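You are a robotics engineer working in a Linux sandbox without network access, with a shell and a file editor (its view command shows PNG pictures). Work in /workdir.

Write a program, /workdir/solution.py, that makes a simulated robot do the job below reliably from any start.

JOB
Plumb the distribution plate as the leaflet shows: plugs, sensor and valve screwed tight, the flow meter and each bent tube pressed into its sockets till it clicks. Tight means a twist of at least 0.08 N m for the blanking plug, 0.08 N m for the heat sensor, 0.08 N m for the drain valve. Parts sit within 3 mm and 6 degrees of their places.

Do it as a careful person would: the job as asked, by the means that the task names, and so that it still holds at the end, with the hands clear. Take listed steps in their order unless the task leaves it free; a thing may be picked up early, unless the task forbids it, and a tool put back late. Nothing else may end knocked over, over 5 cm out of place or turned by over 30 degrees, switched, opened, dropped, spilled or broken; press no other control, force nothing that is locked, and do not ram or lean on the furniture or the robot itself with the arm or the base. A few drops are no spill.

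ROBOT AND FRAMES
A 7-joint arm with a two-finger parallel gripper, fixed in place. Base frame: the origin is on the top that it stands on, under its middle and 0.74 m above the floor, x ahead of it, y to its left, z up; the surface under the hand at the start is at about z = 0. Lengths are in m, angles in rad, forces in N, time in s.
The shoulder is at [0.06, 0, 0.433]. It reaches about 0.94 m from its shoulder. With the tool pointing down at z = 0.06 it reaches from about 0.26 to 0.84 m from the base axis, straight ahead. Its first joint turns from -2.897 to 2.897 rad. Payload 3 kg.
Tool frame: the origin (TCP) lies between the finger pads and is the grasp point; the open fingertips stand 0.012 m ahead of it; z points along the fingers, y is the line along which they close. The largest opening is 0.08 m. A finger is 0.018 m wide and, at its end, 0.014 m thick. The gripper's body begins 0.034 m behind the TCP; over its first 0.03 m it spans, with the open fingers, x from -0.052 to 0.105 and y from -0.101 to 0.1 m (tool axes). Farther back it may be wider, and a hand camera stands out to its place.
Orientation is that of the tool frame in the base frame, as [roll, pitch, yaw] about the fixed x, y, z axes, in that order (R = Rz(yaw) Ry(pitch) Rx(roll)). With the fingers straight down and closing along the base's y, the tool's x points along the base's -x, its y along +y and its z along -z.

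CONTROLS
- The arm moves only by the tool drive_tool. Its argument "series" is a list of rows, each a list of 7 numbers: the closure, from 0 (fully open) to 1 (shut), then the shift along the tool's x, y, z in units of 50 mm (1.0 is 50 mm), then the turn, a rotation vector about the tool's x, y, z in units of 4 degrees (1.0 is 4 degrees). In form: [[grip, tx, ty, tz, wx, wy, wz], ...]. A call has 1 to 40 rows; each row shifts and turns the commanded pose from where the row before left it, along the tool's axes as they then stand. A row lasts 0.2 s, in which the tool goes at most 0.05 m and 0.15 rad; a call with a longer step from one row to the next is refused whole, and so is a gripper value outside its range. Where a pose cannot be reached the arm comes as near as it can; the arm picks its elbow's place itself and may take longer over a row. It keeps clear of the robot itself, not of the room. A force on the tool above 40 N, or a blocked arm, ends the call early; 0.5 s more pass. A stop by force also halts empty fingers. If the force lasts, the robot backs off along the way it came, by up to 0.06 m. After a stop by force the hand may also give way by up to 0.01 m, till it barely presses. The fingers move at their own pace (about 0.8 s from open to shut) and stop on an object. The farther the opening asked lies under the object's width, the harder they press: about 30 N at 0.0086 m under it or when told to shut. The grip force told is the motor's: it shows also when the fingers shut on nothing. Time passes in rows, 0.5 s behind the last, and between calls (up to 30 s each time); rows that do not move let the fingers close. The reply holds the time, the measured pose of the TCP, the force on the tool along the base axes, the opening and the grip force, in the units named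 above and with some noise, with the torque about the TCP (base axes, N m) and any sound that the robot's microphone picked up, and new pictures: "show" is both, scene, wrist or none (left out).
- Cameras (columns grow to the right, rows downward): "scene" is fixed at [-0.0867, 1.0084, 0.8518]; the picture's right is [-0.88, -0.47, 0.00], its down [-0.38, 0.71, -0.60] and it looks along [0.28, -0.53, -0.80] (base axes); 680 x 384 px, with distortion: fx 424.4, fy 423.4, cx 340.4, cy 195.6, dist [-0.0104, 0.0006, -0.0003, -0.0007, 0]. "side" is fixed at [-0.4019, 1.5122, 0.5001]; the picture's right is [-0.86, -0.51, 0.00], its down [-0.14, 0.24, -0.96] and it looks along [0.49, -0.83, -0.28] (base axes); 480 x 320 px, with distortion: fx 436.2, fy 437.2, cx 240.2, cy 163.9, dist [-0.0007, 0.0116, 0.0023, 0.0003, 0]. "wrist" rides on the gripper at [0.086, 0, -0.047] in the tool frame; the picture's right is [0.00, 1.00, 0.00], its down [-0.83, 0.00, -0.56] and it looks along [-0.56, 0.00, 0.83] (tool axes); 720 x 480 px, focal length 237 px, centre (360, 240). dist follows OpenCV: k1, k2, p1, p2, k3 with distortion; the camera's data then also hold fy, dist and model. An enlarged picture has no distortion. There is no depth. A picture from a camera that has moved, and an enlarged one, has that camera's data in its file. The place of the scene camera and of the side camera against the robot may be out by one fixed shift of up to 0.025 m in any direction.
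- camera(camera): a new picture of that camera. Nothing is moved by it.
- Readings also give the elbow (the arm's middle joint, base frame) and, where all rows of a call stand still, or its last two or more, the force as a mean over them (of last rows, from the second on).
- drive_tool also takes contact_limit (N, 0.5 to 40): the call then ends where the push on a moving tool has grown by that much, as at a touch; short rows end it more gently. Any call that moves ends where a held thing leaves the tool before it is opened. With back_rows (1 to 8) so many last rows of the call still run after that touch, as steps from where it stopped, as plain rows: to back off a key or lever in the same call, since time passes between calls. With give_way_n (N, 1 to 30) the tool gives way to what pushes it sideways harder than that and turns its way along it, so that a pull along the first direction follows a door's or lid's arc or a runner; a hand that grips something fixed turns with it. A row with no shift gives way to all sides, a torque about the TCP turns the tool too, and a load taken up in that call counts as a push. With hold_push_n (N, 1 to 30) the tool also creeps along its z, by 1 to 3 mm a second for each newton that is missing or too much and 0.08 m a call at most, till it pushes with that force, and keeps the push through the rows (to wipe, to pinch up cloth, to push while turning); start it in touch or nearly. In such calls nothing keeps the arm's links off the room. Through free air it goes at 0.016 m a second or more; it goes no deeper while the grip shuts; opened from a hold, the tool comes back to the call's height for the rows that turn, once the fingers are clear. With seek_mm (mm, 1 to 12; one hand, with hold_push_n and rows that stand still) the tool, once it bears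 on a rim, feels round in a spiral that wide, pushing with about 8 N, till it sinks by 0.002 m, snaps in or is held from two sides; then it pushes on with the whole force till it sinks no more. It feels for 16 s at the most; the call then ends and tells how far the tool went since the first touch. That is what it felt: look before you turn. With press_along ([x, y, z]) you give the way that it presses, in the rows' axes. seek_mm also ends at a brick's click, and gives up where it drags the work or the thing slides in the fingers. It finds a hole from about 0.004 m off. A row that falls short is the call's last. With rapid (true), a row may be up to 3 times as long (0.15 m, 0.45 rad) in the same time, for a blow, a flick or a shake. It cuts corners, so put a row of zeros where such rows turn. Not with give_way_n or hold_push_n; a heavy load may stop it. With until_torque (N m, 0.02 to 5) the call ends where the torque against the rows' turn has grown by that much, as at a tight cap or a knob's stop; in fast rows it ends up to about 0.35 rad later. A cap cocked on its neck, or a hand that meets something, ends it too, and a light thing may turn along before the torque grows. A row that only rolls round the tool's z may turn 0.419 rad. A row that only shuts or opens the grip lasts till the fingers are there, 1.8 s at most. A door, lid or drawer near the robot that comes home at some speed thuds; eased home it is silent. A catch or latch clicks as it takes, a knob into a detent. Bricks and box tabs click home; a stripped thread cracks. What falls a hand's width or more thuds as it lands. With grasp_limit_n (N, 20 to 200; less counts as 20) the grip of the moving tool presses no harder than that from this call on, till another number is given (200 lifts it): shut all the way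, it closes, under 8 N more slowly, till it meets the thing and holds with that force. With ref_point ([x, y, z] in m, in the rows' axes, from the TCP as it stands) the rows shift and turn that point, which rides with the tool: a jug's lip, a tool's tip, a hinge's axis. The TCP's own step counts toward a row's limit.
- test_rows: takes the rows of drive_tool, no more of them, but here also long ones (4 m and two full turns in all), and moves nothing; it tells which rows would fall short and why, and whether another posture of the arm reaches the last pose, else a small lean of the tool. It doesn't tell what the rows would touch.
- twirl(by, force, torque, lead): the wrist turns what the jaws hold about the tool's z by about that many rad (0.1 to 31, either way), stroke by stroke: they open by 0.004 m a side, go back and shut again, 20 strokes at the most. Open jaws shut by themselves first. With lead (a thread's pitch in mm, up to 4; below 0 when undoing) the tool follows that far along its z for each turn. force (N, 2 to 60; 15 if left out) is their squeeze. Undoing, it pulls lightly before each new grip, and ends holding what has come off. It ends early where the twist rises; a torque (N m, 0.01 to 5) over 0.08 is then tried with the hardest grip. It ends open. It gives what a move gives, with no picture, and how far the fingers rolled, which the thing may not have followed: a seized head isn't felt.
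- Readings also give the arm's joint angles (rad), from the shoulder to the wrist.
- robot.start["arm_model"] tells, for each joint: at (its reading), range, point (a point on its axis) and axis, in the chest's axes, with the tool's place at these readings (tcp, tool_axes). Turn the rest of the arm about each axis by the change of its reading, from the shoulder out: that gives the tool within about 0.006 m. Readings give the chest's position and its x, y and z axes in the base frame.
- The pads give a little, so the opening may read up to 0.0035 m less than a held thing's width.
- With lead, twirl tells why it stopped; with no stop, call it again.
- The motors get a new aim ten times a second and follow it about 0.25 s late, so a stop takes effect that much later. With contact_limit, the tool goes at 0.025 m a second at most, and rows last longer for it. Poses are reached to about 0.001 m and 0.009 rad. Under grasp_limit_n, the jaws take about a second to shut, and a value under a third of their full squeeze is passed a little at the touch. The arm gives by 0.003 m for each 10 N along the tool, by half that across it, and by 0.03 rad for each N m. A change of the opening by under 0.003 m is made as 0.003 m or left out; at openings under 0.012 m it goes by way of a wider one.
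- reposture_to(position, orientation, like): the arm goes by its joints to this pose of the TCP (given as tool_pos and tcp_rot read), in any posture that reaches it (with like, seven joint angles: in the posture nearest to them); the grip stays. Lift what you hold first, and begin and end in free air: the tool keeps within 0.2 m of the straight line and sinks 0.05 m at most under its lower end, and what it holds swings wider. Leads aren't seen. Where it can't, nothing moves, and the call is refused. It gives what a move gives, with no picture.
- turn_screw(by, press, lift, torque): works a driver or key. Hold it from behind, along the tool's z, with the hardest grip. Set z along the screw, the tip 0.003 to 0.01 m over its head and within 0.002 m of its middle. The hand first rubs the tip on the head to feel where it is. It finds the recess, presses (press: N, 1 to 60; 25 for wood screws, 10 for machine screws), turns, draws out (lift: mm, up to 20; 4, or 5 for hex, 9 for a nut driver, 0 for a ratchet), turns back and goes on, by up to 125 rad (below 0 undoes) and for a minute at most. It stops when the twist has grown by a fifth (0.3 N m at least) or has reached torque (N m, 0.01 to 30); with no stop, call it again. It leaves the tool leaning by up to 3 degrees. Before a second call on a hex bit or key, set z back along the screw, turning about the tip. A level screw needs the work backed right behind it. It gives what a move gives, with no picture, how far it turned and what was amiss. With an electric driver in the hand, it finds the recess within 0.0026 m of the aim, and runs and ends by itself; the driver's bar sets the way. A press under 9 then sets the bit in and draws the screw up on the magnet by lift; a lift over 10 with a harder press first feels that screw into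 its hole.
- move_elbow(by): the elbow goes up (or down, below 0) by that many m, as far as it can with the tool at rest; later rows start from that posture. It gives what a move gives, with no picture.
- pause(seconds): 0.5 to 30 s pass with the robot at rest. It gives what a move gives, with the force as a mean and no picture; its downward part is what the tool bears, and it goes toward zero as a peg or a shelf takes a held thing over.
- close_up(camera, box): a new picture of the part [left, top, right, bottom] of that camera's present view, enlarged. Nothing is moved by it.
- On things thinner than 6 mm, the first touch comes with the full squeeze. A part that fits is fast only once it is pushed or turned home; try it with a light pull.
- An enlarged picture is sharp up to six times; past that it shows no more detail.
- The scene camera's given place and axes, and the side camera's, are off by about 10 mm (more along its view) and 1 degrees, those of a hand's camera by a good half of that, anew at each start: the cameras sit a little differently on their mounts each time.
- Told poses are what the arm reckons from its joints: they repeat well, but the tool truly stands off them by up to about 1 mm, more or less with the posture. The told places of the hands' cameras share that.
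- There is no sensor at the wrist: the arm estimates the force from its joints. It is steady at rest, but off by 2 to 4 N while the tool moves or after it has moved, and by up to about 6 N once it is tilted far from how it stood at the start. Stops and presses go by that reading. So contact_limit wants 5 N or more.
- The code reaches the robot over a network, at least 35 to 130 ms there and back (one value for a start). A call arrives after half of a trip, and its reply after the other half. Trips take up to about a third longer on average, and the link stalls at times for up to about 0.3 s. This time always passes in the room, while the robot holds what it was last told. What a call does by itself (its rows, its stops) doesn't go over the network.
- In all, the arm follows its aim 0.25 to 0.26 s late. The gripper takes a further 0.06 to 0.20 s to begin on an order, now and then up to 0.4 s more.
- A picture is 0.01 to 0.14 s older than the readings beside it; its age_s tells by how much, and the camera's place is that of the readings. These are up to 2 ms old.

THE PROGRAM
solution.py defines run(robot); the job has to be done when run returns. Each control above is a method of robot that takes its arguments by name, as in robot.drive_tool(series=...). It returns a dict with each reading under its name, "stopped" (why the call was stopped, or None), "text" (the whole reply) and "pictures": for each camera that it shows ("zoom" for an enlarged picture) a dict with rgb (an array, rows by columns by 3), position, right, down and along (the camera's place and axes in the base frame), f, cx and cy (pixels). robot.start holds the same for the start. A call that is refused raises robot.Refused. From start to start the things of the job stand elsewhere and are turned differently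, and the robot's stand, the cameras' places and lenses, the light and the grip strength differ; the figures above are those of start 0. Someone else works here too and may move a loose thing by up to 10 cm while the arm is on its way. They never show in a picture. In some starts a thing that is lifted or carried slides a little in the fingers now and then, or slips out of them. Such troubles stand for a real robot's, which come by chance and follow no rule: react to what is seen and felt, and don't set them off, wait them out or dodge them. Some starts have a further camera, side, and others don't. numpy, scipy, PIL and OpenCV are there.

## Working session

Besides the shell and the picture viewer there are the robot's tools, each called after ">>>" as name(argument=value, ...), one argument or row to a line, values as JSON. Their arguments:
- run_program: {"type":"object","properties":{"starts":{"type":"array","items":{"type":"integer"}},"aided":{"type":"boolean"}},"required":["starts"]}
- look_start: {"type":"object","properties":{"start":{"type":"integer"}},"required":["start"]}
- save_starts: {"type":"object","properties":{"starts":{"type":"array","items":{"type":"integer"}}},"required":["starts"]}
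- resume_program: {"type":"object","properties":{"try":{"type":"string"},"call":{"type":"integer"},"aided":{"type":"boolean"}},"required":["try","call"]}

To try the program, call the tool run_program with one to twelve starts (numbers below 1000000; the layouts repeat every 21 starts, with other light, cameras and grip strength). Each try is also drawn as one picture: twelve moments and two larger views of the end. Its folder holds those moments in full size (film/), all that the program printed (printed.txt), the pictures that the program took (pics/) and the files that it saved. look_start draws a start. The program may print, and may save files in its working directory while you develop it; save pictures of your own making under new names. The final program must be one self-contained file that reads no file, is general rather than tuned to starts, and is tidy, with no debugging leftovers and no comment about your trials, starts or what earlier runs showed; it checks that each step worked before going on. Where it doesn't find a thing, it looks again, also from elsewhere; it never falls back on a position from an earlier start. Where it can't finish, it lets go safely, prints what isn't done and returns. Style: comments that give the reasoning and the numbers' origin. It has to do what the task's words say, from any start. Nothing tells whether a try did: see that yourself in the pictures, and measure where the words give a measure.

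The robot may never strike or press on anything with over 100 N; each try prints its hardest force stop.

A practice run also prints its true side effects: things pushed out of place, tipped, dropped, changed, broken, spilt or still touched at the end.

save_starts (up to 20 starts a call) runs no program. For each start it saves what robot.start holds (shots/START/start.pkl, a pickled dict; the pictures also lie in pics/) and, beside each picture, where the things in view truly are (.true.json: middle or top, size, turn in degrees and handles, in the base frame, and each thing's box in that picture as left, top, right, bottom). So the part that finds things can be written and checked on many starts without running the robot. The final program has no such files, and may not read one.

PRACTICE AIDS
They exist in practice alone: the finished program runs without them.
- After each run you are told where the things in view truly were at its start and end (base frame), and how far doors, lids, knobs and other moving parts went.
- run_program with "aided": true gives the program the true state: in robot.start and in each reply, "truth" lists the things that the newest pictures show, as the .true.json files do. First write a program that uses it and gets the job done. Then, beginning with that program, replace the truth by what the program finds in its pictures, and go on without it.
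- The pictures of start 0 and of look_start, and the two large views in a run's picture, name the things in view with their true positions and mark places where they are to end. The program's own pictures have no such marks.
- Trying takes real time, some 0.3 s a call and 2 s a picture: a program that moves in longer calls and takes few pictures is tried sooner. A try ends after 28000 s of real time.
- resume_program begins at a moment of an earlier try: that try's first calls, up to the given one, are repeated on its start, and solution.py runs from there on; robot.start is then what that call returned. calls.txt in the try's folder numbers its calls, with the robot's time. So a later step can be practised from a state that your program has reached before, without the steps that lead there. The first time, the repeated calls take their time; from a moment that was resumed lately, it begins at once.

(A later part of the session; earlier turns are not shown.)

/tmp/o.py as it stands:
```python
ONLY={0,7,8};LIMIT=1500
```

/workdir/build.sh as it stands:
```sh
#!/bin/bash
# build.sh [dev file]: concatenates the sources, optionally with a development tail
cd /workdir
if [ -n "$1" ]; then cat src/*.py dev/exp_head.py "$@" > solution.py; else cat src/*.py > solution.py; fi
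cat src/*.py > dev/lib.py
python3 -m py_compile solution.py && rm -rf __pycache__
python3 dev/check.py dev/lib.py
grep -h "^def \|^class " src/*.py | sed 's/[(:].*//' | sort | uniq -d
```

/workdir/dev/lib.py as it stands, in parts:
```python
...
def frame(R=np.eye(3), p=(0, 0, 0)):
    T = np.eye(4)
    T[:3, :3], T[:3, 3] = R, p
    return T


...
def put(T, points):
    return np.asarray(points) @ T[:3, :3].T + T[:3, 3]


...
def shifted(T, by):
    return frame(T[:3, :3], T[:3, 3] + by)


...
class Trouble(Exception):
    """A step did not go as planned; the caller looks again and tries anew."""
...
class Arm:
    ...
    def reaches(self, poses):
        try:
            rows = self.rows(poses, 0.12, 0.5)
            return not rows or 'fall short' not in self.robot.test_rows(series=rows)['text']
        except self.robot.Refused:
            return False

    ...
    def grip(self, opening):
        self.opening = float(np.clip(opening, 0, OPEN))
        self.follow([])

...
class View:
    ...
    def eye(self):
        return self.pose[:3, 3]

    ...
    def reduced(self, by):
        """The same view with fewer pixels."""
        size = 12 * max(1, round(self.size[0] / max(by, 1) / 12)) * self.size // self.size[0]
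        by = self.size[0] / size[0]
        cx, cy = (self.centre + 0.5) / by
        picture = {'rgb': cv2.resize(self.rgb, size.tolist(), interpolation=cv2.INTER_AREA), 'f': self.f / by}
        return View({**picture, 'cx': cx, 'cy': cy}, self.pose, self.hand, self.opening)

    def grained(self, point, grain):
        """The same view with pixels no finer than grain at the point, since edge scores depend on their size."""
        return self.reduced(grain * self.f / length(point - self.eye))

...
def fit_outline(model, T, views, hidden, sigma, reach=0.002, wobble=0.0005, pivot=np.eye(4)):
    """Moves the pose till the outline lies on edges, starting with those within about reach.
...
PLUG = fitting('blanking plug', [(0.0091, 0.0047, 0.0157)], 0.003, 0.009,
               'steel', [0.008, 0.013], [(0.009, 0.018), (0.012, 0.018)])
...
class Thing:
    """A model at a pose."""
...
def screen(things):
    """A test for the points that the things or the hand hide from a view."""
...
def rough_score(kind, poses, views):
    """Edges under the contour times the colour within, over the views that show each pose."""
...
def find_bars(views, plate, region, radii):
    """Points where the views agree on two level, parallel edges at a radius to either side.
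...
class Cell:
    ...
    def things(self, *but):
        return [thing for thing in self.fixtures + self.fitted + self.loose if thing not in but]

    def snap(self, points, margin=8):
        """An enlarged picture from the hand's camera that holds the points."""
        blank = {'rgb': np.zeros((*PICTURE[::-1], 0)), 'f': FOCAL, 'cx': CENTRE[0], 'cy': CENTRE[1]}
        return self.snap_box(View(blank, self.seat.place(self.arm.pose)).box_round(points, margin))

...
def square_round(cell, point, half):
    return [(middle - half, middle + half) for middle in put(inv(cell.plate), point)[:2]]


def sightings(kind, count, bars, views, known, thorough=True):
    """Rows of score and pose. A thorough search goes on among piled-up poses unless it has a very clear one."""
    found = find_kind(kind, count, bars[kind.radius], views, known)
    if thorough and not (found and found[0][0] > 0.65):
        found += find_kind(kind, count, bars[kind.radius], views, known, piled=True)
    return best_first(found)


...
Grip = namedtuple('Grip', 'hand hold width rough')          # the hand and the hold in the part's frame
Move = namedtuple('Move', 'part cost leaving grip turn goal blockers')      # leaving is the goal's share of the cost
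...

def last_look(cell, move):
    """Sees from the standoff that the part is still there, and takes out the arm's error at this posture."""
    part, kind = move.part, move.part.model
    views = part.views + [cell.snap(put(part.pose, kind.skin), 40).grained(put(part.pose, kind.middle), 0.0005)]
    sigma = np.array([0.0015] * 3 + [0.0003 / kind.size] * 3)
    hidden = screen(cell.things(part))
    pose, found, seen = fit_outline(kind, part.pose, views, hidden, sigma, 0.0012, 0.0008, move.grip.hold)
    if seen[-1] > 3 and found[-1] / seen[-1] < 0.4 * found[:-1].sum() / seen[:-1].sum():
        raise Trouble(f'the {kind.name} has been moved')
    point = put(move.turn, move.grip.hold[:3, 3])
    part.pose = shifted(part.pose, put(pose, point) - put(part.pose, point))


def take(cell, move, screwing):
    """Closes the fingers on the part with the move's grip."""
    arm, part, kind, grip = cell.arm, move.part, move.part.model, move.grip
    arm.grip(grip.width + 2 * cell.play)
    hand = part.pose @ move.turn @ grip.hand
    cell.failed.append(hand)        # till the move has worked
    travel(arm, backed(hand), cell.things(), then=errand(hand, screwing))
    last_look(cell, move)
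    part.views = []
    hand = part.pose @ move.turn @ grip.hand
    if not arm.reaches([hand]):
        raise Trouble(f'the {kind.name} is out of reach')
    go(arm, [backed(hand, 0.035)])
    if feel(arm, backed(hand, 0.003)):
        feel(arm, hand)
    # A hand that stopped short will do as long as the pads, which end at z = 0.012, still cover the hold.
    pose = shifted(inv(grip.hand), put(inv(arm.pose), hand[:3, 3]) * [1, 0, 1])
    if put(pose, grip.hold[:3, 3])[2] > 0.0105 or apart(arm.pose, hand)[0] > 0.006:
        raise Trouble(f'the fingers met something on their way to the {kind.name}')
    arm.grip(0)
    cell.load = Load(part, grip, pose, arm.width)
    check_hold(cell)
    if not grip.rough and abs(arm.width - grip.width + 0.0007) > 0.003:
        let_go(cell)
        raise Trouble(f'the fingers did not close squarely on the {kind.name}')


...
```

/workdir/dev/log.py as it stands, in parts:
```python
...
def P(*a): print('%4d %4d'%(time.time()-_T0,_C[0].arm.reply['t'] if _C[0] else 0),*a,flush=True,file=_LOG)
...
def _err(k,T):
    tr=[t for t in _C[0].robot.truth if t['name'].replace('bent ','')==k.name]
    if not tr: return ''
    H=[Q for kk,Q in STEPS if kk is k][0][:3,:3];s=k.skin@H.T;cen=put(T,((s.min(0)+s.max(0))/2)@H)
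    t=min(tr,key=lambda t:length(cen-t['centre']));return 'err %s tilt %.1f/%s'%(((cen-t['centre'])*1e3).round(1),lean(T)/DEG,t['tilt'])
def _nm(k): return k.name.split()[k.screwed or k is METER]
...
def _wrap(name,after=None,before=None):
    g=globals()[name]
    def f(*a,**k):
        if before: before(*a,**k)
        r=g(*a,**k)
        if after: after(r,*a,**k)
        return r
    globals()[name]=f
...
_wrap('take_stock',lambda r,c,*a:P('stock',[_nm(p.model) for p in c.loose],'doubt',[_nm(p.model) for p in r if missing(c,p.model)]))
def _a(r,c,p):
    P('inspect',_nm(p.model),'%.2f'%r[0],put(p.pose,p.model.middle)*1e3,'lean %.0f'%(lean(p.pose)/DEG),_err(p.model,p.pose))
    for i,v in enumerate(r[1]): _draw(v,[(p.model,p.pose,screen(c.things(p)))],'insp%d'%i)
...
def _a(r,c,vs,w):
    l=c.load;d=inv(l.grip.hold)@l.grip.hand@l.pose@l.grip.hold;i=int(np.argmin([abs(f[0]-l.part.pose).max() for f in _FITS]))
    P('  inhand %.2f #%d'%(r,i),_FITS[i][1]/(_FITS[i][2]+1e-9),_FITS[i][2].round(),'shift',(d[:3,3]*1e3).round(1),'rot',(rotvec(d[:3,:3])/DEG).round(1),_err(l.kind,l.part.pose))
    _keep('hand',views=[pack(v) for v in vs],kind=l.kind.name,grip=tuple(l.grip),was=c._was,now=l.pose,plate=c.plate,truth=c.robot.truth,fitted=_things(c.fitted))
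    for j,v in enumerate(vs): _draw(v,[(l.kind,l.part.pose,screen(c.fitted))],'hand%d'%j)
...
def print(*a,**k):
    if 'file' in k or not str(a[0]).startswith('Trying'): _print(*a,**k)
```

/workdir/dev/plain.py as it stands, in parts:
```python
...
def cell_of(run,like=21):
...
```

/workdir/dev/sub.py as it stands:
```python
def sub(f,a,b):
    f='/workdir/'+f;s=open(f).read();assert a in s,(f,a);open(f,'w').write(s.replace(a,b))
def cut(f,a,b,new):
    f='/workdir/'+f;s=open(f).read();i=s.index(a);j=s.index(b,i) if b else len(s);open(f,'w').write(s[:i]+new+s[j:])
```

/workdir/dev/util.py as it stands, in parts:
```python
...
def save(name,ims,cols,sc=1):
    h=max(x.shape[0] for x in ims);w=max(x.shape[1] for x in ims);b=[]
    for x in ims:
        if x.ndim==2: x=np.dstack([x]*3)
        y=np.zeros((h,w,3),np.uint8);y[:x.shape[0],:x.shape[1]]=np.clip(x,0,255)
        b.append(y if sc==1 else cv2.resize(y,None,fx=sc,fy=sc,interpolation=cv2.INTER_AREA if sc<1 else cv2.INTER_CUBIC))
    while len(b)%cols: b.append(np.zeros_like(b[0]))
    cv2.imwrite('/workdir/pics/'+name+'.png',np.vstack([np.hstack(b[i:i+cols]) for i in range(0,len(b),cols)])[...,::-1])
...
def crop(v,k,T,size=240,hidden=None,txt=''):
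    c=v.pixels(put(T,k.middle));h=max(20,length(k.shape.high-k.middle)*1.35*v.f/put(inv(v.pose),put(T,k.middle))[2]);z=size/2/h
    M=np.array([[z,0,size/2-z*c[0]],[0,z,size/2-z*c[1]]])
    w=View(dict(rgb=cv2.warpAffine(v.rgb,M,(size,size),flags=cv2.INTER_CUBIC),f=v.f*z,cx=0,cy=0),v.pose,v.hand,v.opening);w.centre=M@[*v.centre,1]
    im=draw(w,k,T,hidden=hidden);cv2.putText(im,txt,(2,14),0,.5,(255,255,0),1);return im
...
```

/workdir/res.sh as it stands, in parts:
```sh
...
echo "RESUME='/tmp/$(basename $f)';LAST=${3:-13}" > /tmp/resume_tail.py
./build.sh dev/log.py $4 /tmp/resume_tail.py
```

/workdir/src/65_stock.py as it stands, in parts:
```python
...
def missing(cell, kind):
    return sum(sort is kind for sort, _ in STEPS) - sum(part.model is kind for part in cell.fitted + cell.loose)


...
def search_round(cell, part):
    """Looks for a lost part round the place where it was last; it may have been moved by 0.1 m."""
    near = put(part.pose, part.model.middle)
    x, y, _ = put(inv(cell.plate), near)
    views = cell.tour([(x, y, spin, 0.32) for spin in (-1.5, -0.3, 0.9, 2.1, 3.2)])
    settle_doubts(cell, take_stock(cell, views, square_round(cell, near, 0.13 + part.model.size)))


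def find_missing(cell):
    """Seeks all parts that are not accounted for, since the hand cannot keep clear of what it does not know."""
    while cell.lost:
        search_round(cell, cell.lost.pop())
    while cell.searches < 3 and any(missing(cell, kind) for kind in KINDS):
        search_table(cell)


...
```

```bash
cd /workdir; cat > /tmp/ed.py <<'EOF'
from sub import *
cut('src/80_work.py','def last_look(','def take(','''def last_look(cell, move):
    """Sees from the standoff that the part is still there, and takes out the arm's error at this posture."""
    part, kind, hold = move.part, move.part.model, move.grip.hold
    view = cell.snap(put(part.pose, kind.skin), 40).grained(put(part.pose, kind.middle), 0.0005)
    hidden, sigma = screen(cell.things(part)), np.array([0.0015] * 3 + [0.0003 / kind.size] * 3)
    pose, found, seen = fit_outline(kind, part.pose, part.views + [view], hidden, sigma, 0.0012, 0.0008, hold)
    usual, score = found[:-1].sum() / seen[:-1].sum(), found[-1] / (seen[-1] + 1e-9)
    if seen[-1] > 3 and score < 0.6 * usual:
        # Near the joints' stops the part shows up to 4 mm off, which is more than a fit reaches.
        steps = np.linspace(-0.005, 0.005, 15)
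        poses = np.array([shifted(part.pose, view.pose[:3, :2] @ [x, y]) for x in steps for y in steps])
        start = poses[np.argmax(rough_score(kind, poses, [view]))]
        other, found, seen = fit_outline(kind, start, [view], hidden, sigma / 2, 0.0012, pivot=hold)
        if found[0] > 0.6 * usual * max(seen[0], 3):
            pose = other
        elif score < 0.4 * usual:
            raise Trouble(f'the {kind.name} has been moved')
    point = put(move.turn, hold[:3, 3])
    part.pose = shifted(part.pose, put(pose, point) - put(part.pose, point))


''')
EOF
cd dev; PYTHONPATH=. python3 /tmp/ed.py; cd ..; ./build.sh; cat > dev/m7.py <<'EOF'
from plain import *
import lib
R='040_start113';c=cell_of(R);ims=[]
_fo=lib.fit_outline
def fo(*a,**k):
    r=_fo(*a,**k)
    if sys._getframe(1).f_code.co_name=='last_look': print('     ',r[1]/r[2])
    return r
lib.fit_outline=fo
for ns,last,at in ([64,67,69],75,[.363,-.257,0]),([252,254,257],265,[.323,.077,0]),([313,315,317],324,[.323,.077,0]),([331,333,336],341,[.323,.077,0]):
    V=[view(R,n,c.seat).reduced(2) for n in ns]
    s,T=sightings(PLUG,1,find_bars(V,c.plate,square_round(c,at,.045),[PLUG.radius]),V,c.things())[0]
    v=view(R,last,c.seat,.026);c.snap=lambda *a:v
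    p=Thing(PLUG,T);p.views=V
    try: last_look(c,Move(p,0,0,Grip(None,frame(p=Z*.01),0,0),np.eye(4),None,None));print(last,(p.pose-T)[:3,3]*1e3)
    except Trouble as e: print(last,e)
    ims+=[crop(v,PLUG,p.pose,hidden=screen(c.things()))]
save('b113',ims,4)
EOF
cd dev; python3 m7.py
```

```text
      [0.92 0.7  0.71 0.64]
75 [-0.23 -0.01  0.69]
      [0.55 0.57 0.65 0.1 ]
      [0.41]
265 [-1.55 -2.56  1.93]
      [0.71 0.6  0.48 0.14]
      [0.62]
324 [-2.35 -1.47  0.84]
      [0.5  0.61 0.65 0.09]
      [0.43]
341 [-1.57 -1.86  1.72]
```

View /workdir/pics/b113.png

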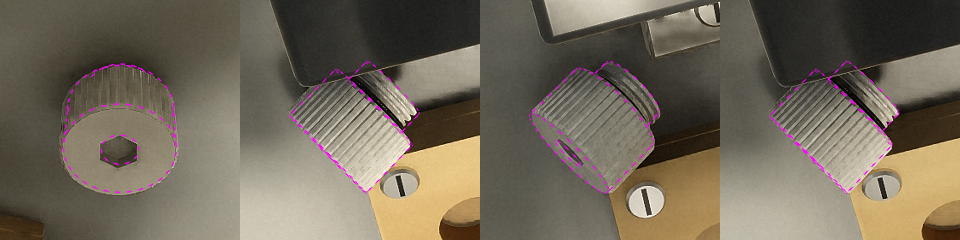

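```bash
cd /workdir; cat > /tmp/ed.py <<'EOF'
from sub import *
sub('src/80_work.py',"# Near the joints' stops the part shows up to 4 mm off, which is more than a fit reaches.","# In a strained posture the part may show some mm off, which is more than a fit reaches.")
sub('src/65_stock.py','''        search_round(cell, cell.lost.pop())
''','''        if missing(cell, (part := cell.lost.pop()).model):
            search_round(cell, part)
''')
sub('dev/log.py',"def _a(r,c,p):\n    P('inspect'","_wrap('strike_off_moved',lambda r,c,v:r and P('STRUCK',[(_nm(p.model),round(s,2),_err(p.model,p.pose)) for s,p in r]))\ndef _a(r,c,p):\n    P('inspect'")
EOF
cd dev; PYTHONPATH=. python3 /tmp/ed.py; cd ..; echo "LIMIT=2700;TRIES=14" > /tmp/o.py; ./build.sh dev/log.py dev/drop.py /tmp/o.py; df -h /workdir | tail -1
```

```text
/dev/vda        252G  8.6G   73G  11% /
```

>>> run_program(
  starts=[44,46,48,49,52,53,54,57],
  aided=true,
)

```text
start 44: the program ran to its end; ended at 1997 s after 1310 calls; force stops 0; side effects: none; picture: runs/041_start44/film.png
truly, at the start (base frame, m): blanking plug middle [0.284, 0.101, 0.008], turned 139.0 degrees; blanking plug middle [0.356, 0.04, 0.008], turned -29.0 degrees; blanking plug middle [0.26, -0.219, 0.008], turned 70.0 degrees; heat sensor middle [0.226, -0.042, 0.02], turned 45.0 degrees; drain valve middle [0.198, -0.071, 0.024], turned 45.0 degrees; flow meter middle [0.463, -0.176, 0.014], turned -162.0 degrees; red bent tube middle [0.366, 0.258, 0.025], turned 88.0 degrees; white bent tube middle [0.52, -0.054, 0.026], turned 177.0 degrees; blue bent tube middle [0.665, 0.269, 0.029], turned -135.0 degrees; gold bent tube middle [0.55, 0.275, 0.037], turned 144.0 degrees; green bent tube middle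 [0.647, 0.086, 0.036], turned -143.0 degrees; orange bent tube middle [0.311, -0.136, 0.051], turned -135.0 degrees; silver bent tube middle [0.767, 0.369, 0.052], turned -11.0 degrees; leaflet middle [0.725, -0.088, 0.133], turned -134.0 degrees
truly, at the end (base frame, m): blanking plug middle [0.548, 0.272, 0.041], turned -100.0 degrees; blanking plug middle [0.477, -0.011, 0.041], turned 166.0 degrees; blanking plug middle [0.442, 0.166, 0.041], turned -152.0 degrees; heat sensor middle [0.477, 0.201, 0.047], turned 1.0 degrees; drain valve middle [0.371, 0.095, 0.052], turned 6.0 degrees; flow meter middle [0.53, 0.042, 0.049], turned 45.0 degrees; red bent tube middle [0.586, 0.235, 0.033], turned -161.0 degrees; white bent tube middle [0.548, 0.166, 0.054], turned -135.0 degrees; blue bent tube middle [0.442, 0.095, 0.053], turned -135.0 degrees; gold bent tube middle [0.385, -0.337, 0.037], turned -147.0 degrees; green bent tube middle [0.548, 0.164, 0.065], turned -135.0 degrees; orange bent tube middle [0.311, -0.136, 0.051], turned -135.0 degrees; silver bent tube middle [0.767, 0.369, 0.052], turned -11.0 degrees; leaflet middle [0.725, -0.088, 0.133], turned -134.0 degrees
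Not done: green tube, gold tube, silver tube, orange tube.

start 46: the program ran to its end; ended at 2210 s after 1542 calls; force stops 0; side effects: none; picture: runs/041_start46/film.png
truly, at the start (base frame, m): blanking plug middle [0.406, 0.299, 0.008], turned 88.0 degrees; blanking plug middle [0.085, 0.408, 0.008], turned 18.0 degrees; blanking plug middle [0.443, 0.149, 0.008], turned -84.0 degrees; heat sensor middle [0.458, 0.113, 0.014], turned 0.0 degrees; drain valve middle [0.19, -0.01, 0.024], turned 90.0 degrees; flow meter middle [0.427, 0.374, 0.021], turned 153.0 degrees; red bent tube middle [0.126, 0.297, 0.025], turned -72.0 degrees; white bent tube middle [0.403, 0.23, 0.026], turned -174.0 degrees; blue bent tube middle [0.259, 0.517, 0.028], turned -88.0 degrees; gold bent tube middle [0.272, 0.609, 0.041], turned -27.0 degrees; green bent tube middle [0.28, 0.657, 0.04], turned -18.0 degrees; orange bent tube middle [0.316, 0.024, 0.051], turned -90.0 degrees; silver bent tube middle [0.281, 0.704, 0.052], turned 34.0 degrees
truly, at the end (base frame, m): blanking plug middle [0.345, 0.23, 0.041], turned -115.0 degrees; blanking plug middle [0.195, 0.48, 0.041], turned -120.0 degrees; blanking plug middle [0.195, 0.33, 0.041], turned 64.0 degrees; heat sensor middle [0.195, 0.38, 0.047], turned -58.0 degrees; drain valve middle [0.195, 0.23, 0.052], turned 5.0 degrees; flow meter middle [0.345, 0.305, 0.049], turned 90.0 degrees; red bent tube middle [0.345, 0.455, 0.053], turned 90.0 degrees; white bent tube middle [0.27, 0.405, 0.054], turned -90.0 degrees; blue bent tube middle [0.245, 0.28, 0.053], turned -90.0 degrees; gold bent tube middle [0.269, 0.281, 0.065], turned 90.0 degrees; green bent tube middle [0.269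, 0.406, 0.065], turned 90.0 degrees; orange bent tube middle [0.246, 0.454, 0.076], turned -90.0 degrees; silver bent tube middle [0.296, 0.306, 0.076], turned 90.0 degrees; leaflet middle [0.581, 0.366, 0.133], turned -90.0 degrees; thumb nut middle [0.28, 0.852, 0.012], turned 90.0 degrees; mounting spring middle [0.24, 0.852, 0.013], turned -90.0 degrees
Not done: orange tube.

start 48: the program ran to its end; ended at 2238 s after 1527 calls; force stops 2, the hardest at 40 N; side effects: none; picture: runs/041_start48/film.png
truly, at the start (base frame, m): blanking plug middle [0.232, 0.189, 0.008], turned 73.0 degrees; blanking plug middle [0.346, 0.279, 0.009], turned 179.0 degrees; blanking plug middle [0.409, 0.464, 0.008], turned 42.0 degrees; heat sensor middle [0.465, 0.131, 0.014], turned 106.0 degrees; drain valve middle [0.503, 0.054, 0.019], turned -53.0 degrees; flow meter middle [0.419, 0.309, 0.014], turned 170.0 degrees; red bent tube middle [0.476, 0.194, 0.025], turned 4.0 degrees; white bent tube middle [0.147, 0.321, 0.026], turned 63.0 degrees; blue bent tube middle [0.12, 0.6, 0.025], turned 166.0 degrees; gold bent tube middle [0.272, 0.709, 0.041], turned -27.0 degrees; green bent tube middle [0.28, 0.757, 0.04], turned -18.0 degrees; orange bent tube middle [0.316, 0.124, 0.051], turned -90.0 degrees; silver bent tube middle [0.281, 0.804, 0.052], turned 34.0 degrees; leaflet middle [0.581, 0.509, 0.133], turned -90.0 degrees
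truly, at the end (base frame, m): blanking plug middle [0.345, 0.33, 0.041], turned 156.0 degrees; blanking plug middle [0.195, 0.43, 0.041], turned -89.0 degrees; blanking plug middle [0.195, 0.58, 0.041], turned -41.0 degrees; heat sensor middle [0.195, 0.48, 0.047], turned 44.0 degrees; drain valve middle [0.195, 0.33, 0.052], turned 139.0 degrees; flow meter middle [0.345, 0.405, 0.049], turned 90.0 degrees; red bent tube middle [0.345, 0.555, 0.053], turned -90.0 degrees; white bent tube middle [0.27, 0.505, 0.054], turned -90.0 degrees; blue bent tube middle [0.245, 0.38, 0.053], turned 90.0 degrees; gold bent tube middle [0.269, 0.381, 0.065], turned 90.0 degrees; green bent tube middle [0.269, 0.506, 0.065], turned 90.0 degrees; orange bent tube middle [0.316, 0.124, 0.051], turned -90.0 degrees; silver bent tube middle [0.294, 0.404, 0.077], turned -90.0 degrees; leaflet middle [0.582, 0.509, 0.133], turned -90.0 degrees
Not done: silver tube, orange tube.

start 49: the program ran to its end; ended at 1728 s after 1049 calls; force stops 0; side effects: none; picture: runs/041_start49/film.png
truly, at the start (base frame, m): blanking plug middle [0.427, -0.143, 0.008], turned 66.0 degrees; blanking plug middle [0.574, -0.019, 0.008], turned 115.0 degrees; blanking plug middle [0.193, -0.336, 0.008], turned -112.0 degrees; heat sensor middle [0.309, 0.116, 0.014], turned -29.0 degrees; drain valve middle [0.206, -0.112, 0.019], turned 11.0 degrees; flow meter middle [0.202, 0.215, 0.021], turned -111.0 degrees; red bent tube middle [0.357, 0.204, 0.025], turned -69.0 degrees; white bent tube middle [0.366, -0.245, 0.026], turned -151.0 degrees; blue bent tube middle [0.594, 0.198, 0.029], turned -135.0 degrees; gold bent tube middle [0.623, 0.237, 0.041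], turned -72.0 degrees; green bent tube middle [0.663, 0.266, 0.04], turned -63.0 degrees; orange bent tube middle [0.24, -0.207, 0.051], turned -135.0 degrees; silver bent tube middle [0.697, 0.298, 0.052], turned -11.0 degrees; leaflet middle [0.647, -0.148, 0.133], turned -135.0 degrees
truly, at the end (base frame, m): blanking plug middle [0.371, 0.095, 0.041], turned 84.0 degrees; blanking plug middle [0.407, -0.081, 0.041], turned -141.0 degrees; blanking plug middle [0.477, 0.201, 0.041], turned 117.0 degrees; heat sensor middle [0.407, 0.131, 0.047], turned 91.0 degrees; drain valve middle [0.301, 0.025, 0.052], turned 49.0 degrees; flow meter middle [0.46, -0.028, 0.049], turned -135.0 degrees; red bent tube middle [0.566, 0.078, 0.053], turned -136.0 degrees; white bent tube middle [0.413, 0.065, 0.033], turned -178.0 degrees; blue bent tube middle [0.371, 0.025, 0.053], turned -135.0 degrees; gold bent tube middle [0.623, 0.237, 0.041], turned -72.0 degrees; green bent tube middle [0.663, 0.266, 0.04], turned -63.0 degrees; orange bent tube middle [0.24, -0.207, 0.051], turned -135.0 degrees; silver bent tube middle [0.697, 0.298, 0.052], turned -11.0 degrees; leaflet middle [0.647, -0.148, 0.133], turned -135.0 degrees; thumb nut middle [0.801, 0.404, 0.012], turned 45.0 degrees; mounting spring middle [0.772, 0.433, 0.013], turned -135.0 degrees
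Not done: red tube, green tube, gold tube, silver tube, orange tube.

start 52: the program ran to its end; ended at 2149 s after 1541 calls; force stops 0; side effects: none; picture: runs/041_start52/film.png
truly, at the start (base frame, m): blanking plug middle [0.527, -0.102, 0.008], turned 154.0 degrees; blanking plug middle [0.235, -0.114, 0.008], turned 98.0 degrees; blanking plug middle [0.382, -0.04, 0.008], turned 25.0 degrees; heat sensor middle [0.13, -0.19, 0.02], turned 0.0 degrees; drain valve middle [0.09, -0.19, 0.024], turned 0.0 degrees; flow meter middle [0.177, -0.446, 0.014], turned 4.0 degrees; red bent tube middle [0.085, -0.403, 0.025], turned -39.0 degrees; white bent tube middle [0.402, -0.414, 0.026], turned -69.0 degrees; blue bent tube middle [0.66, -0.28, 0.029], turned 180.0 degrees; gold bent tube middle [0.579, -0.372, 0.037], turned 180.0 degrees; green bent tube middle [0.757, -0.281, 0.04], turned -108.0 degrees; orange bent tube middle [0.398, -0.127, 0.029], turned 47.0 degrees; silver bent tube middle [0.804, -0.281, 0.052], turned -56.0 degrees
truly, at the end (base frame, m): blanking plug middle [0.43, -0.195, 0.041], turned 38.0 degrees; blanking plug middle [0.58, -0.195, 0.041], turned 49.0 degrees; blanking plug middle [0.33, -0.345, 0.041], turned 136.0 degrees; heat sensor middle [0.48, -0.195, 0.047], turned -103.0 degrees; drain valve middle [0.33, -0.195, 0.052], turned -118.0 degrees; flow meter middle [0.405, -0.345, 0.049], turned -180.0 degrees; red bent tube middle [0.555, -0.345, 0.053], turned 0.0 degrees; white bent tube middle [0.505, -0.27, 0.054], turned 0.0 degrees; blue bent tube middle [0.38, -0.245, 0.053], turned -180.0 degrees; gold bent tube middle [0.379, -0.271, 0.065], turned -180.0 degrees;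 green bent tube middle [0.506, -0.269, 0.065], turned 0.0 degrees; orange bent tube middle [0.762, -0.02, 0.031], turned 60.0 degrees; silver bent tube middle [0.496, -0.044, 0.007], turned 0.0 degrees
Not done: silver tube, orange tube.

start 53: the program ran to its end; ended at 2453 s after 1625 calls; force stops 0; side effects: none; picture: runs/041_start53/film.png
truly, at the start (base frame, m): blanking plug middle [0.268, 0.008, 0.008], turned -85.0 degrees; blanking plug middle [0.32, 0.017, 0.008], turned -66.0 degrees; blanking plug middle [0.447, -0.106, 0.008], turned 106.0 degrees; heat sensor middle [0.152, -0.221, 0.014], turned 3.0 degrees; drain valve middle [0.378, -0.053, 0.023], turned -54.0 degrees; flow meter middle [0.48, -0.052, 0.021], turned -22.0 degrees; red bent tube middle [0.246, 0.165, 0.025], turned -153.0 degrees; white bent tube middle [0.324, 0.241, 0.026], turned 103.0 degrees; blue bent tube middle [0.595, 0.072, 0.025], turned 145.0 degrees; gold bent tube middle [0.623, 0.308, 0.041], turned -72.0 degrees; green bent tube middle [0.663, 0.336, 0.04], turned -63.0 degrees; orange bent tube middle [0.277, -0.256, 0.024], turned 100.0 degrees; silver bent tube middle [0.697, 0.369, 0.052], turned -11.0 degrees; leaflet middle [0.658, -0.088, 0.133], turned -134.0 degrees
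truly, at the end (base frame, m): blanking plug middle [0.477, 0.272, 0.041], turned -24.0 degrees; blanking plug middle [0.371, 0.166, 0.041], turned -126.0 degrees; blanking plug middle [0.407, -0.011, 0.041], turned 73.0 degrees; heat sensor middle [0.407, 0.201, 0.047], turned 31.0 degrees; drain valve middle [0.301, 0.095, 0.052], turned 179.0 degrees; flow meter middle [0.46, 0.042, 0.049], turned 45.0 degrees; red bent tube middle [0.566, 0.148, 0.053], turned -135.0 degrees; white bent tube middle [0.477, 0.166, 0.054], turned -135.0 degrees; blue bent tube middle [0.371, 0.095, 0.053], turned 45.0 degrees; gold bent tube middle [0.389, 0.079, 0.065], turned 45.0 degrees; green bent tube middle [0.477, 0.168, 0.065], turned 45.0 degrees; orange bent tube middle [0.205, -0.561, 0.031], turned -72.0 degrees; silver bent tube middle [0.423, 0.078, 0.076], turned -135.0 degrees; leaflet middle [0.658, -0.088, 0.133], turned -134.0 degrees
Not done: orange tube.

start 54: the program ran to its end; ended at 2108 s after 1428 calls; force stops 0; side effects: none; picture: runs/041_start54/film.png
truly, at the start (base frame, m): blanking plug middle [0.358, 0.224, 0.008], turned 163.0 degrees; blanking plug middle [0.405, -0.229, 0.008], turned 13.0 degrees; blanking plug middle [0.487, -0.086, 0.008], turned 15.0 degrees; heat sensor middle [0.484, -0.26, 0.014], turned -147.0 degrees; drain valve middle [0.264, -0.248, 0.019], turned -169.0 degrees; flow meter middle [0.421, -0.088, 0.022], turned 135.0 degrees; red bent tube middle [0.62, 0.058, 0.025], turned 44.0 degrees; white bent tube middle [0.25, 0.158, 0.026], turned 32.0 degrees; blue bent tube middle [0.535, -0.087, 0.025], turned -46.0 degrees; gold bent tube middle [0.505, 0.297, 0.04], turned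 -67.0 degrees; green bent tube middle [0.698, 0.301, 0.04], turned -63.0 degrees; orange bent tube middle [0.276, -0.171, 0.051], turned -135.0 degrees; silver bent tube middle [0.732, 0.334, 0.052], turned -11.0 degrees
truly, at the end (base frame, m): blanking plug middle [0.442, -0.046, 0.041], turned 43.0 degrees; blanking plug middle [0.407, 0.131, 0.041], turned 46.0 degrees; blanking plug middle [0.513, 0.237, 0.041], turned 136.0 degrees; heat sensor middle [0.442, 0.166, 0.047], turned -71.0 degrees; drain valve middle [0.336, 0.06, 0.052], turned 146.0 degrees; flow meter middle [0.495, 0.007, 0.049], turned 45.0 degrees; red bent tube middle [0.601, 0.113, 0.053], turned -135.0 degrees; white bent tube middle [0.513, 0.131, 0.054], turned 45.0 degrees; blue bent tube middle [0.407, 0.06, 0.053], turned -135.0 degrees; gold bent tube middle [0.424, 0.044, 0.065], turned 45.0 degrees; green bent tube middle [0.513, 0.129, 0.065], turned -135.0 degrees; orange bent tube middle [0.53, 0.182, 0.075], turned -135.0 degrees; silver bent tube middle [0.458, 0.042, 0.076], turned -135.0 degrees; leaflet middle [0.714, -0.086, 0.133], turned -136.0 degrees
All parts are fitted.

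start 57: the program ran to its end; ended at 2187 s after 1516 calls; force stops 1, the hardest at 40 N; side effects: none; picture: runs/041_start57/film.png
truly, at the start (base frame, m): blanking plug middle [0.28, -0.199, 0.01], turned 114.0 degrees; blanking plug middle [0.181, -0.526, 0.008], turned 135.0 degrees; blanking plug middle [0.026, -0.25, 0.008], turned 152.0 degrees; heat sensor middle [0.13, -0.19, 0.02], turned 0.0 degrees; drain valve middle [0.278, -0.234, 0.01], turned -145.0 degrees; flow meter middle [0.121, -0.437, 0.022], turned -102.0 degrees; red bent tube middle [0.332, -0.085, 0.025], turned 105.0 degrees; white bent tube middle [0.488, -0.401, 0.026], turned 147.0 degrees; blue bent tube middle [0.66, -0.28, 0.029], turned 180.0 degrees; gold bent tube middle [0.423, -0.114, 0.037], turned 117.0 degrees; green bent tube middle [0.757, -0.281, 0.04], turned -108.0 degrees; orange bent tube middle [0.124, -0.316, 0.051], turned -180.0 degrees; silver bent tube middle [0.804, -0.281, 0.052], turned -56.0 degrees; leaflet middle [0.483, -0.569, 0.133], turned -179.0 degrees
truly, at the end (base frame, m): blanking plug middle [0.43, -0.195, 0.041], turned -74.0 degrees; blanking plug middle [0.318, -0.068, 0.009], turned -143.0 degrees; blanking plug middle [0.58, -0.195, 0.041], turned -154.0 degrees; heat sensor middle [0.13, -0.19, 0.02], turned 0.0 degrees; drain valve middle [0.42, -0.062, 0.011], turned -114.0 degrees; flow meter middle [0.121, -0.437, 0.022], turned -102.0 degrees; red bent tube middle [0.336, -0.083, 0.025], turned 98.0 degrees; white bent tube middle [0.488, -0.401, 0.026], turned 147.0 degrees; blue bent tube middle [0.66, -0.28, 0.029], turned 180.0 degrees; gold bent tube middle [0.035, -0.511, 0.037],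 turned 33.0 degrees; green bent tube middle [0.757, -0.281, 0.04], turned -108.0 degrees; orange bent tube middle [0.124, -0.316, 0.051], turned -180.0 degrees; silver bent tube middle [0.804, -0.281, 0.052], turned -56.0 degrees
Not done: blanking plug, drain valve, heat sensor, flow meter, blue tube, white tube, red tube, green tube, gold tube, silver tube, orange tube.
```

```bash
cd /workdir; for s in 44 46 48 49 52 53 54 57; do f=runs/041_start$s/log.txt; echo "== $s drops $(grep -c ' DROP ' $f) last: $(tail -1 $f | cut -c1-30)"; grep "GAVEUP\|TIMEUP\|STRUCK\|EXC\|search table" $f | grep -v "dropped |" | awk '/TIMEUP/{if(t++)next}1' | cut -c1-150 | sed 's/| advance.*//' ; done
```

```text
== 44 drops 10 last: 2792 1996 TIMEUP
 346  225 EXC call 153 the blanking plug is not in the fingers 
 648  449 EXC call 309 the blanking plug is not in the fingers 
 824  605 EXC call 414 the blanking plug is not in the fingers 
2167 1689 EXC call 1162 there is no way to take hold of the red tube 
2311 1726 EXC call 1168 there is no way to take hold of the red tube 
2482 1765 EXC call 1174 there is no way to take hold of the red tube 
2482 1765 GAVEUP 8 [('red bent tube', array([0.59, 0.23, 0.03]), 90)]
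2792 1996 TIMEUP
== 46 drops 13 last: 2805 2209 TIMEUP
   0    0 search table
 765  554 STRUCK [('blue', np.float64(0.09), 'err [-0.5 -2.1  4.6] tilt 2.6/41')]
1648 1302 search table
1826 1466 EXC call 1044 the red tube did not click 
2803 2205 EXC call 1538 the orange tube did not click 
2805 2209 TIMEUP
== 48 drops 12 last: 2791 2238 TIMEUP
 222  149 EXC call 106 the fingers did not close squarely on the blanking plug 
 304  202 STRUCK [('meter', np.float64(0.06), 'err [-13.3 -27.4   0. ] tilt 90.4/90')]
2789 2234 EXC call 1526 the silver tube did not click 
2791 2238 TIMEUP
== 49 drops 9 last: 2735 1727 TIMEUP
  21   22 EXC call 13 the blanking plug has been moved 
  40   35 EXC call 23 the blanking plug is not where it was 
 804  598 STRUCK [('white', np.float64(0.01), 'err [ -8.7 -17.8   6.1] tilt 0.8/99')]
 936  698 EXC call 451 the drain valve is not in the fingers 
1354 1052 EXC call 662 the flow meter is not in the fingers 
2044 1508 EXC call 958 there is no way to take hold of the white tube 
2293 1545 EXC call 964 there is no way to take hold of the white tube 
2574 1584 EXC call 970 there is no way to take hold of the white tube 
2574 1584 GAVEUP 7 [('white bent tube', array([0.41, 0.07, 0.03]), 90)]
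2735 1727 TIMEUP
== 52 drops 12 last: 2709 2148 TIMEUP
 258  171 STRUCK [('orange', np.float64(0.01), 'err [-14.3 -37.4  -0.6] tilt 77.8/90')]
 972  716 search table
2709 2148 TIMEUP
== 53 drops 13 last: 3005 2452 TIMEUP
 694  487 EXC call 326 the blanking plug has been moved 
 714  502 EXC call 338 the blanking plug is not where it was 
1172  922 STRUCK [('meter', np.float64(0.14), 'err [-1.4  0.4 -0. ] tilt 0.1/0')]
2668 2173 search table
2787 2261 search table
2859 2316 search table
2931 2385 search table
3005 2452 TIMEUP
== 54 drops 13 last: 2659 2105 SEAT orange [-1.6 -1
2598 2062 EXC call 1395 the orange tube did not click 
== 57 drops 3 last: 2866 2186 TIMEUP
   0    0 search table
 320  202 EXC call 152 the blanking plug has been moved 
 397  261 STRUCK [('valve', np.float64(0.31), 'err [-0.3  0.4 -0.6] tilt 88.1/90')]
 482  317 search table
 640  423 search table
 763  518 search table
1110  789 EXC call 593 the blanking plug is not where it was 
1162  838 search table
1222  884 STRUCK [('valve', np.float64(0.36), 'err [-0.1 -0.  -0.4] tilt 89.5/90')]
1350  979 EXC call 732 the blanking plug has been moved 
1373 1002 EXC call 750 the blanking plug is not in the fingers 
1432 1044 search table
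1565 1156 EXC call 861 the blanking plug is not where it was 
1599 1189 search table
1728 1299 search table
1858 1414 EXC call 1067 the blanking plug is not in the fingers 
1917 1460 EXC call 1098 the blanking plug is not where it was 
1937 1479 STRUCK [('valve', np.float64(0.29), 'err [-0.3 -0.1 -0.1] tilt 89.4/90')]
2039 1547 EXC call 1143 the blanking plug has been moved 
2074 1574 EXC call 1162 the blanking plug has been moved 
2104 1602 EXC call 1181 the blanking plug is not in the fingers 
2207 1676 EXC call 1233 the blanking plug is not in the fingers 
2276 1728 EXC call 1265 the fingers did not close squarely on the blanking plug 
2306 1753 EXC call 1283 the blanking plug is not in the fingers 
2324 1770 STRUCK [('valve', np.float64(0.36), 'err [-0.4  0.  -0.3] tilt 88.2/90')]
2447 1850 EXC call 1335 the blanking plug has been moved 
2447 1850 GAVEUP 2 [('blanking plug', array([ 0.43, -0.2 ,  0.04]), 0), ('blanking plug', array([ 0.32, -0.07,  0.01]), 90), ('blanking plug', array([
2492 1889 EXC call 1357 the fingers met something on their way to the drain valve 
2548 1935 EXC call 1381 the fingers met something on their way to the drain valve 
2601 1981 EXC call 1405 the fingers met something on their way to the drain valve 
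2692 2053 STRUCK [('gold', np.float64(-0.0), 'err [-10.  -34.3  25.9] tilt 0.3/90'), ('plug', np.float64(0.25), 'err [   2.3 -152.2    6.7] tilt 15.4/
2866 2186 TIMEUP
```

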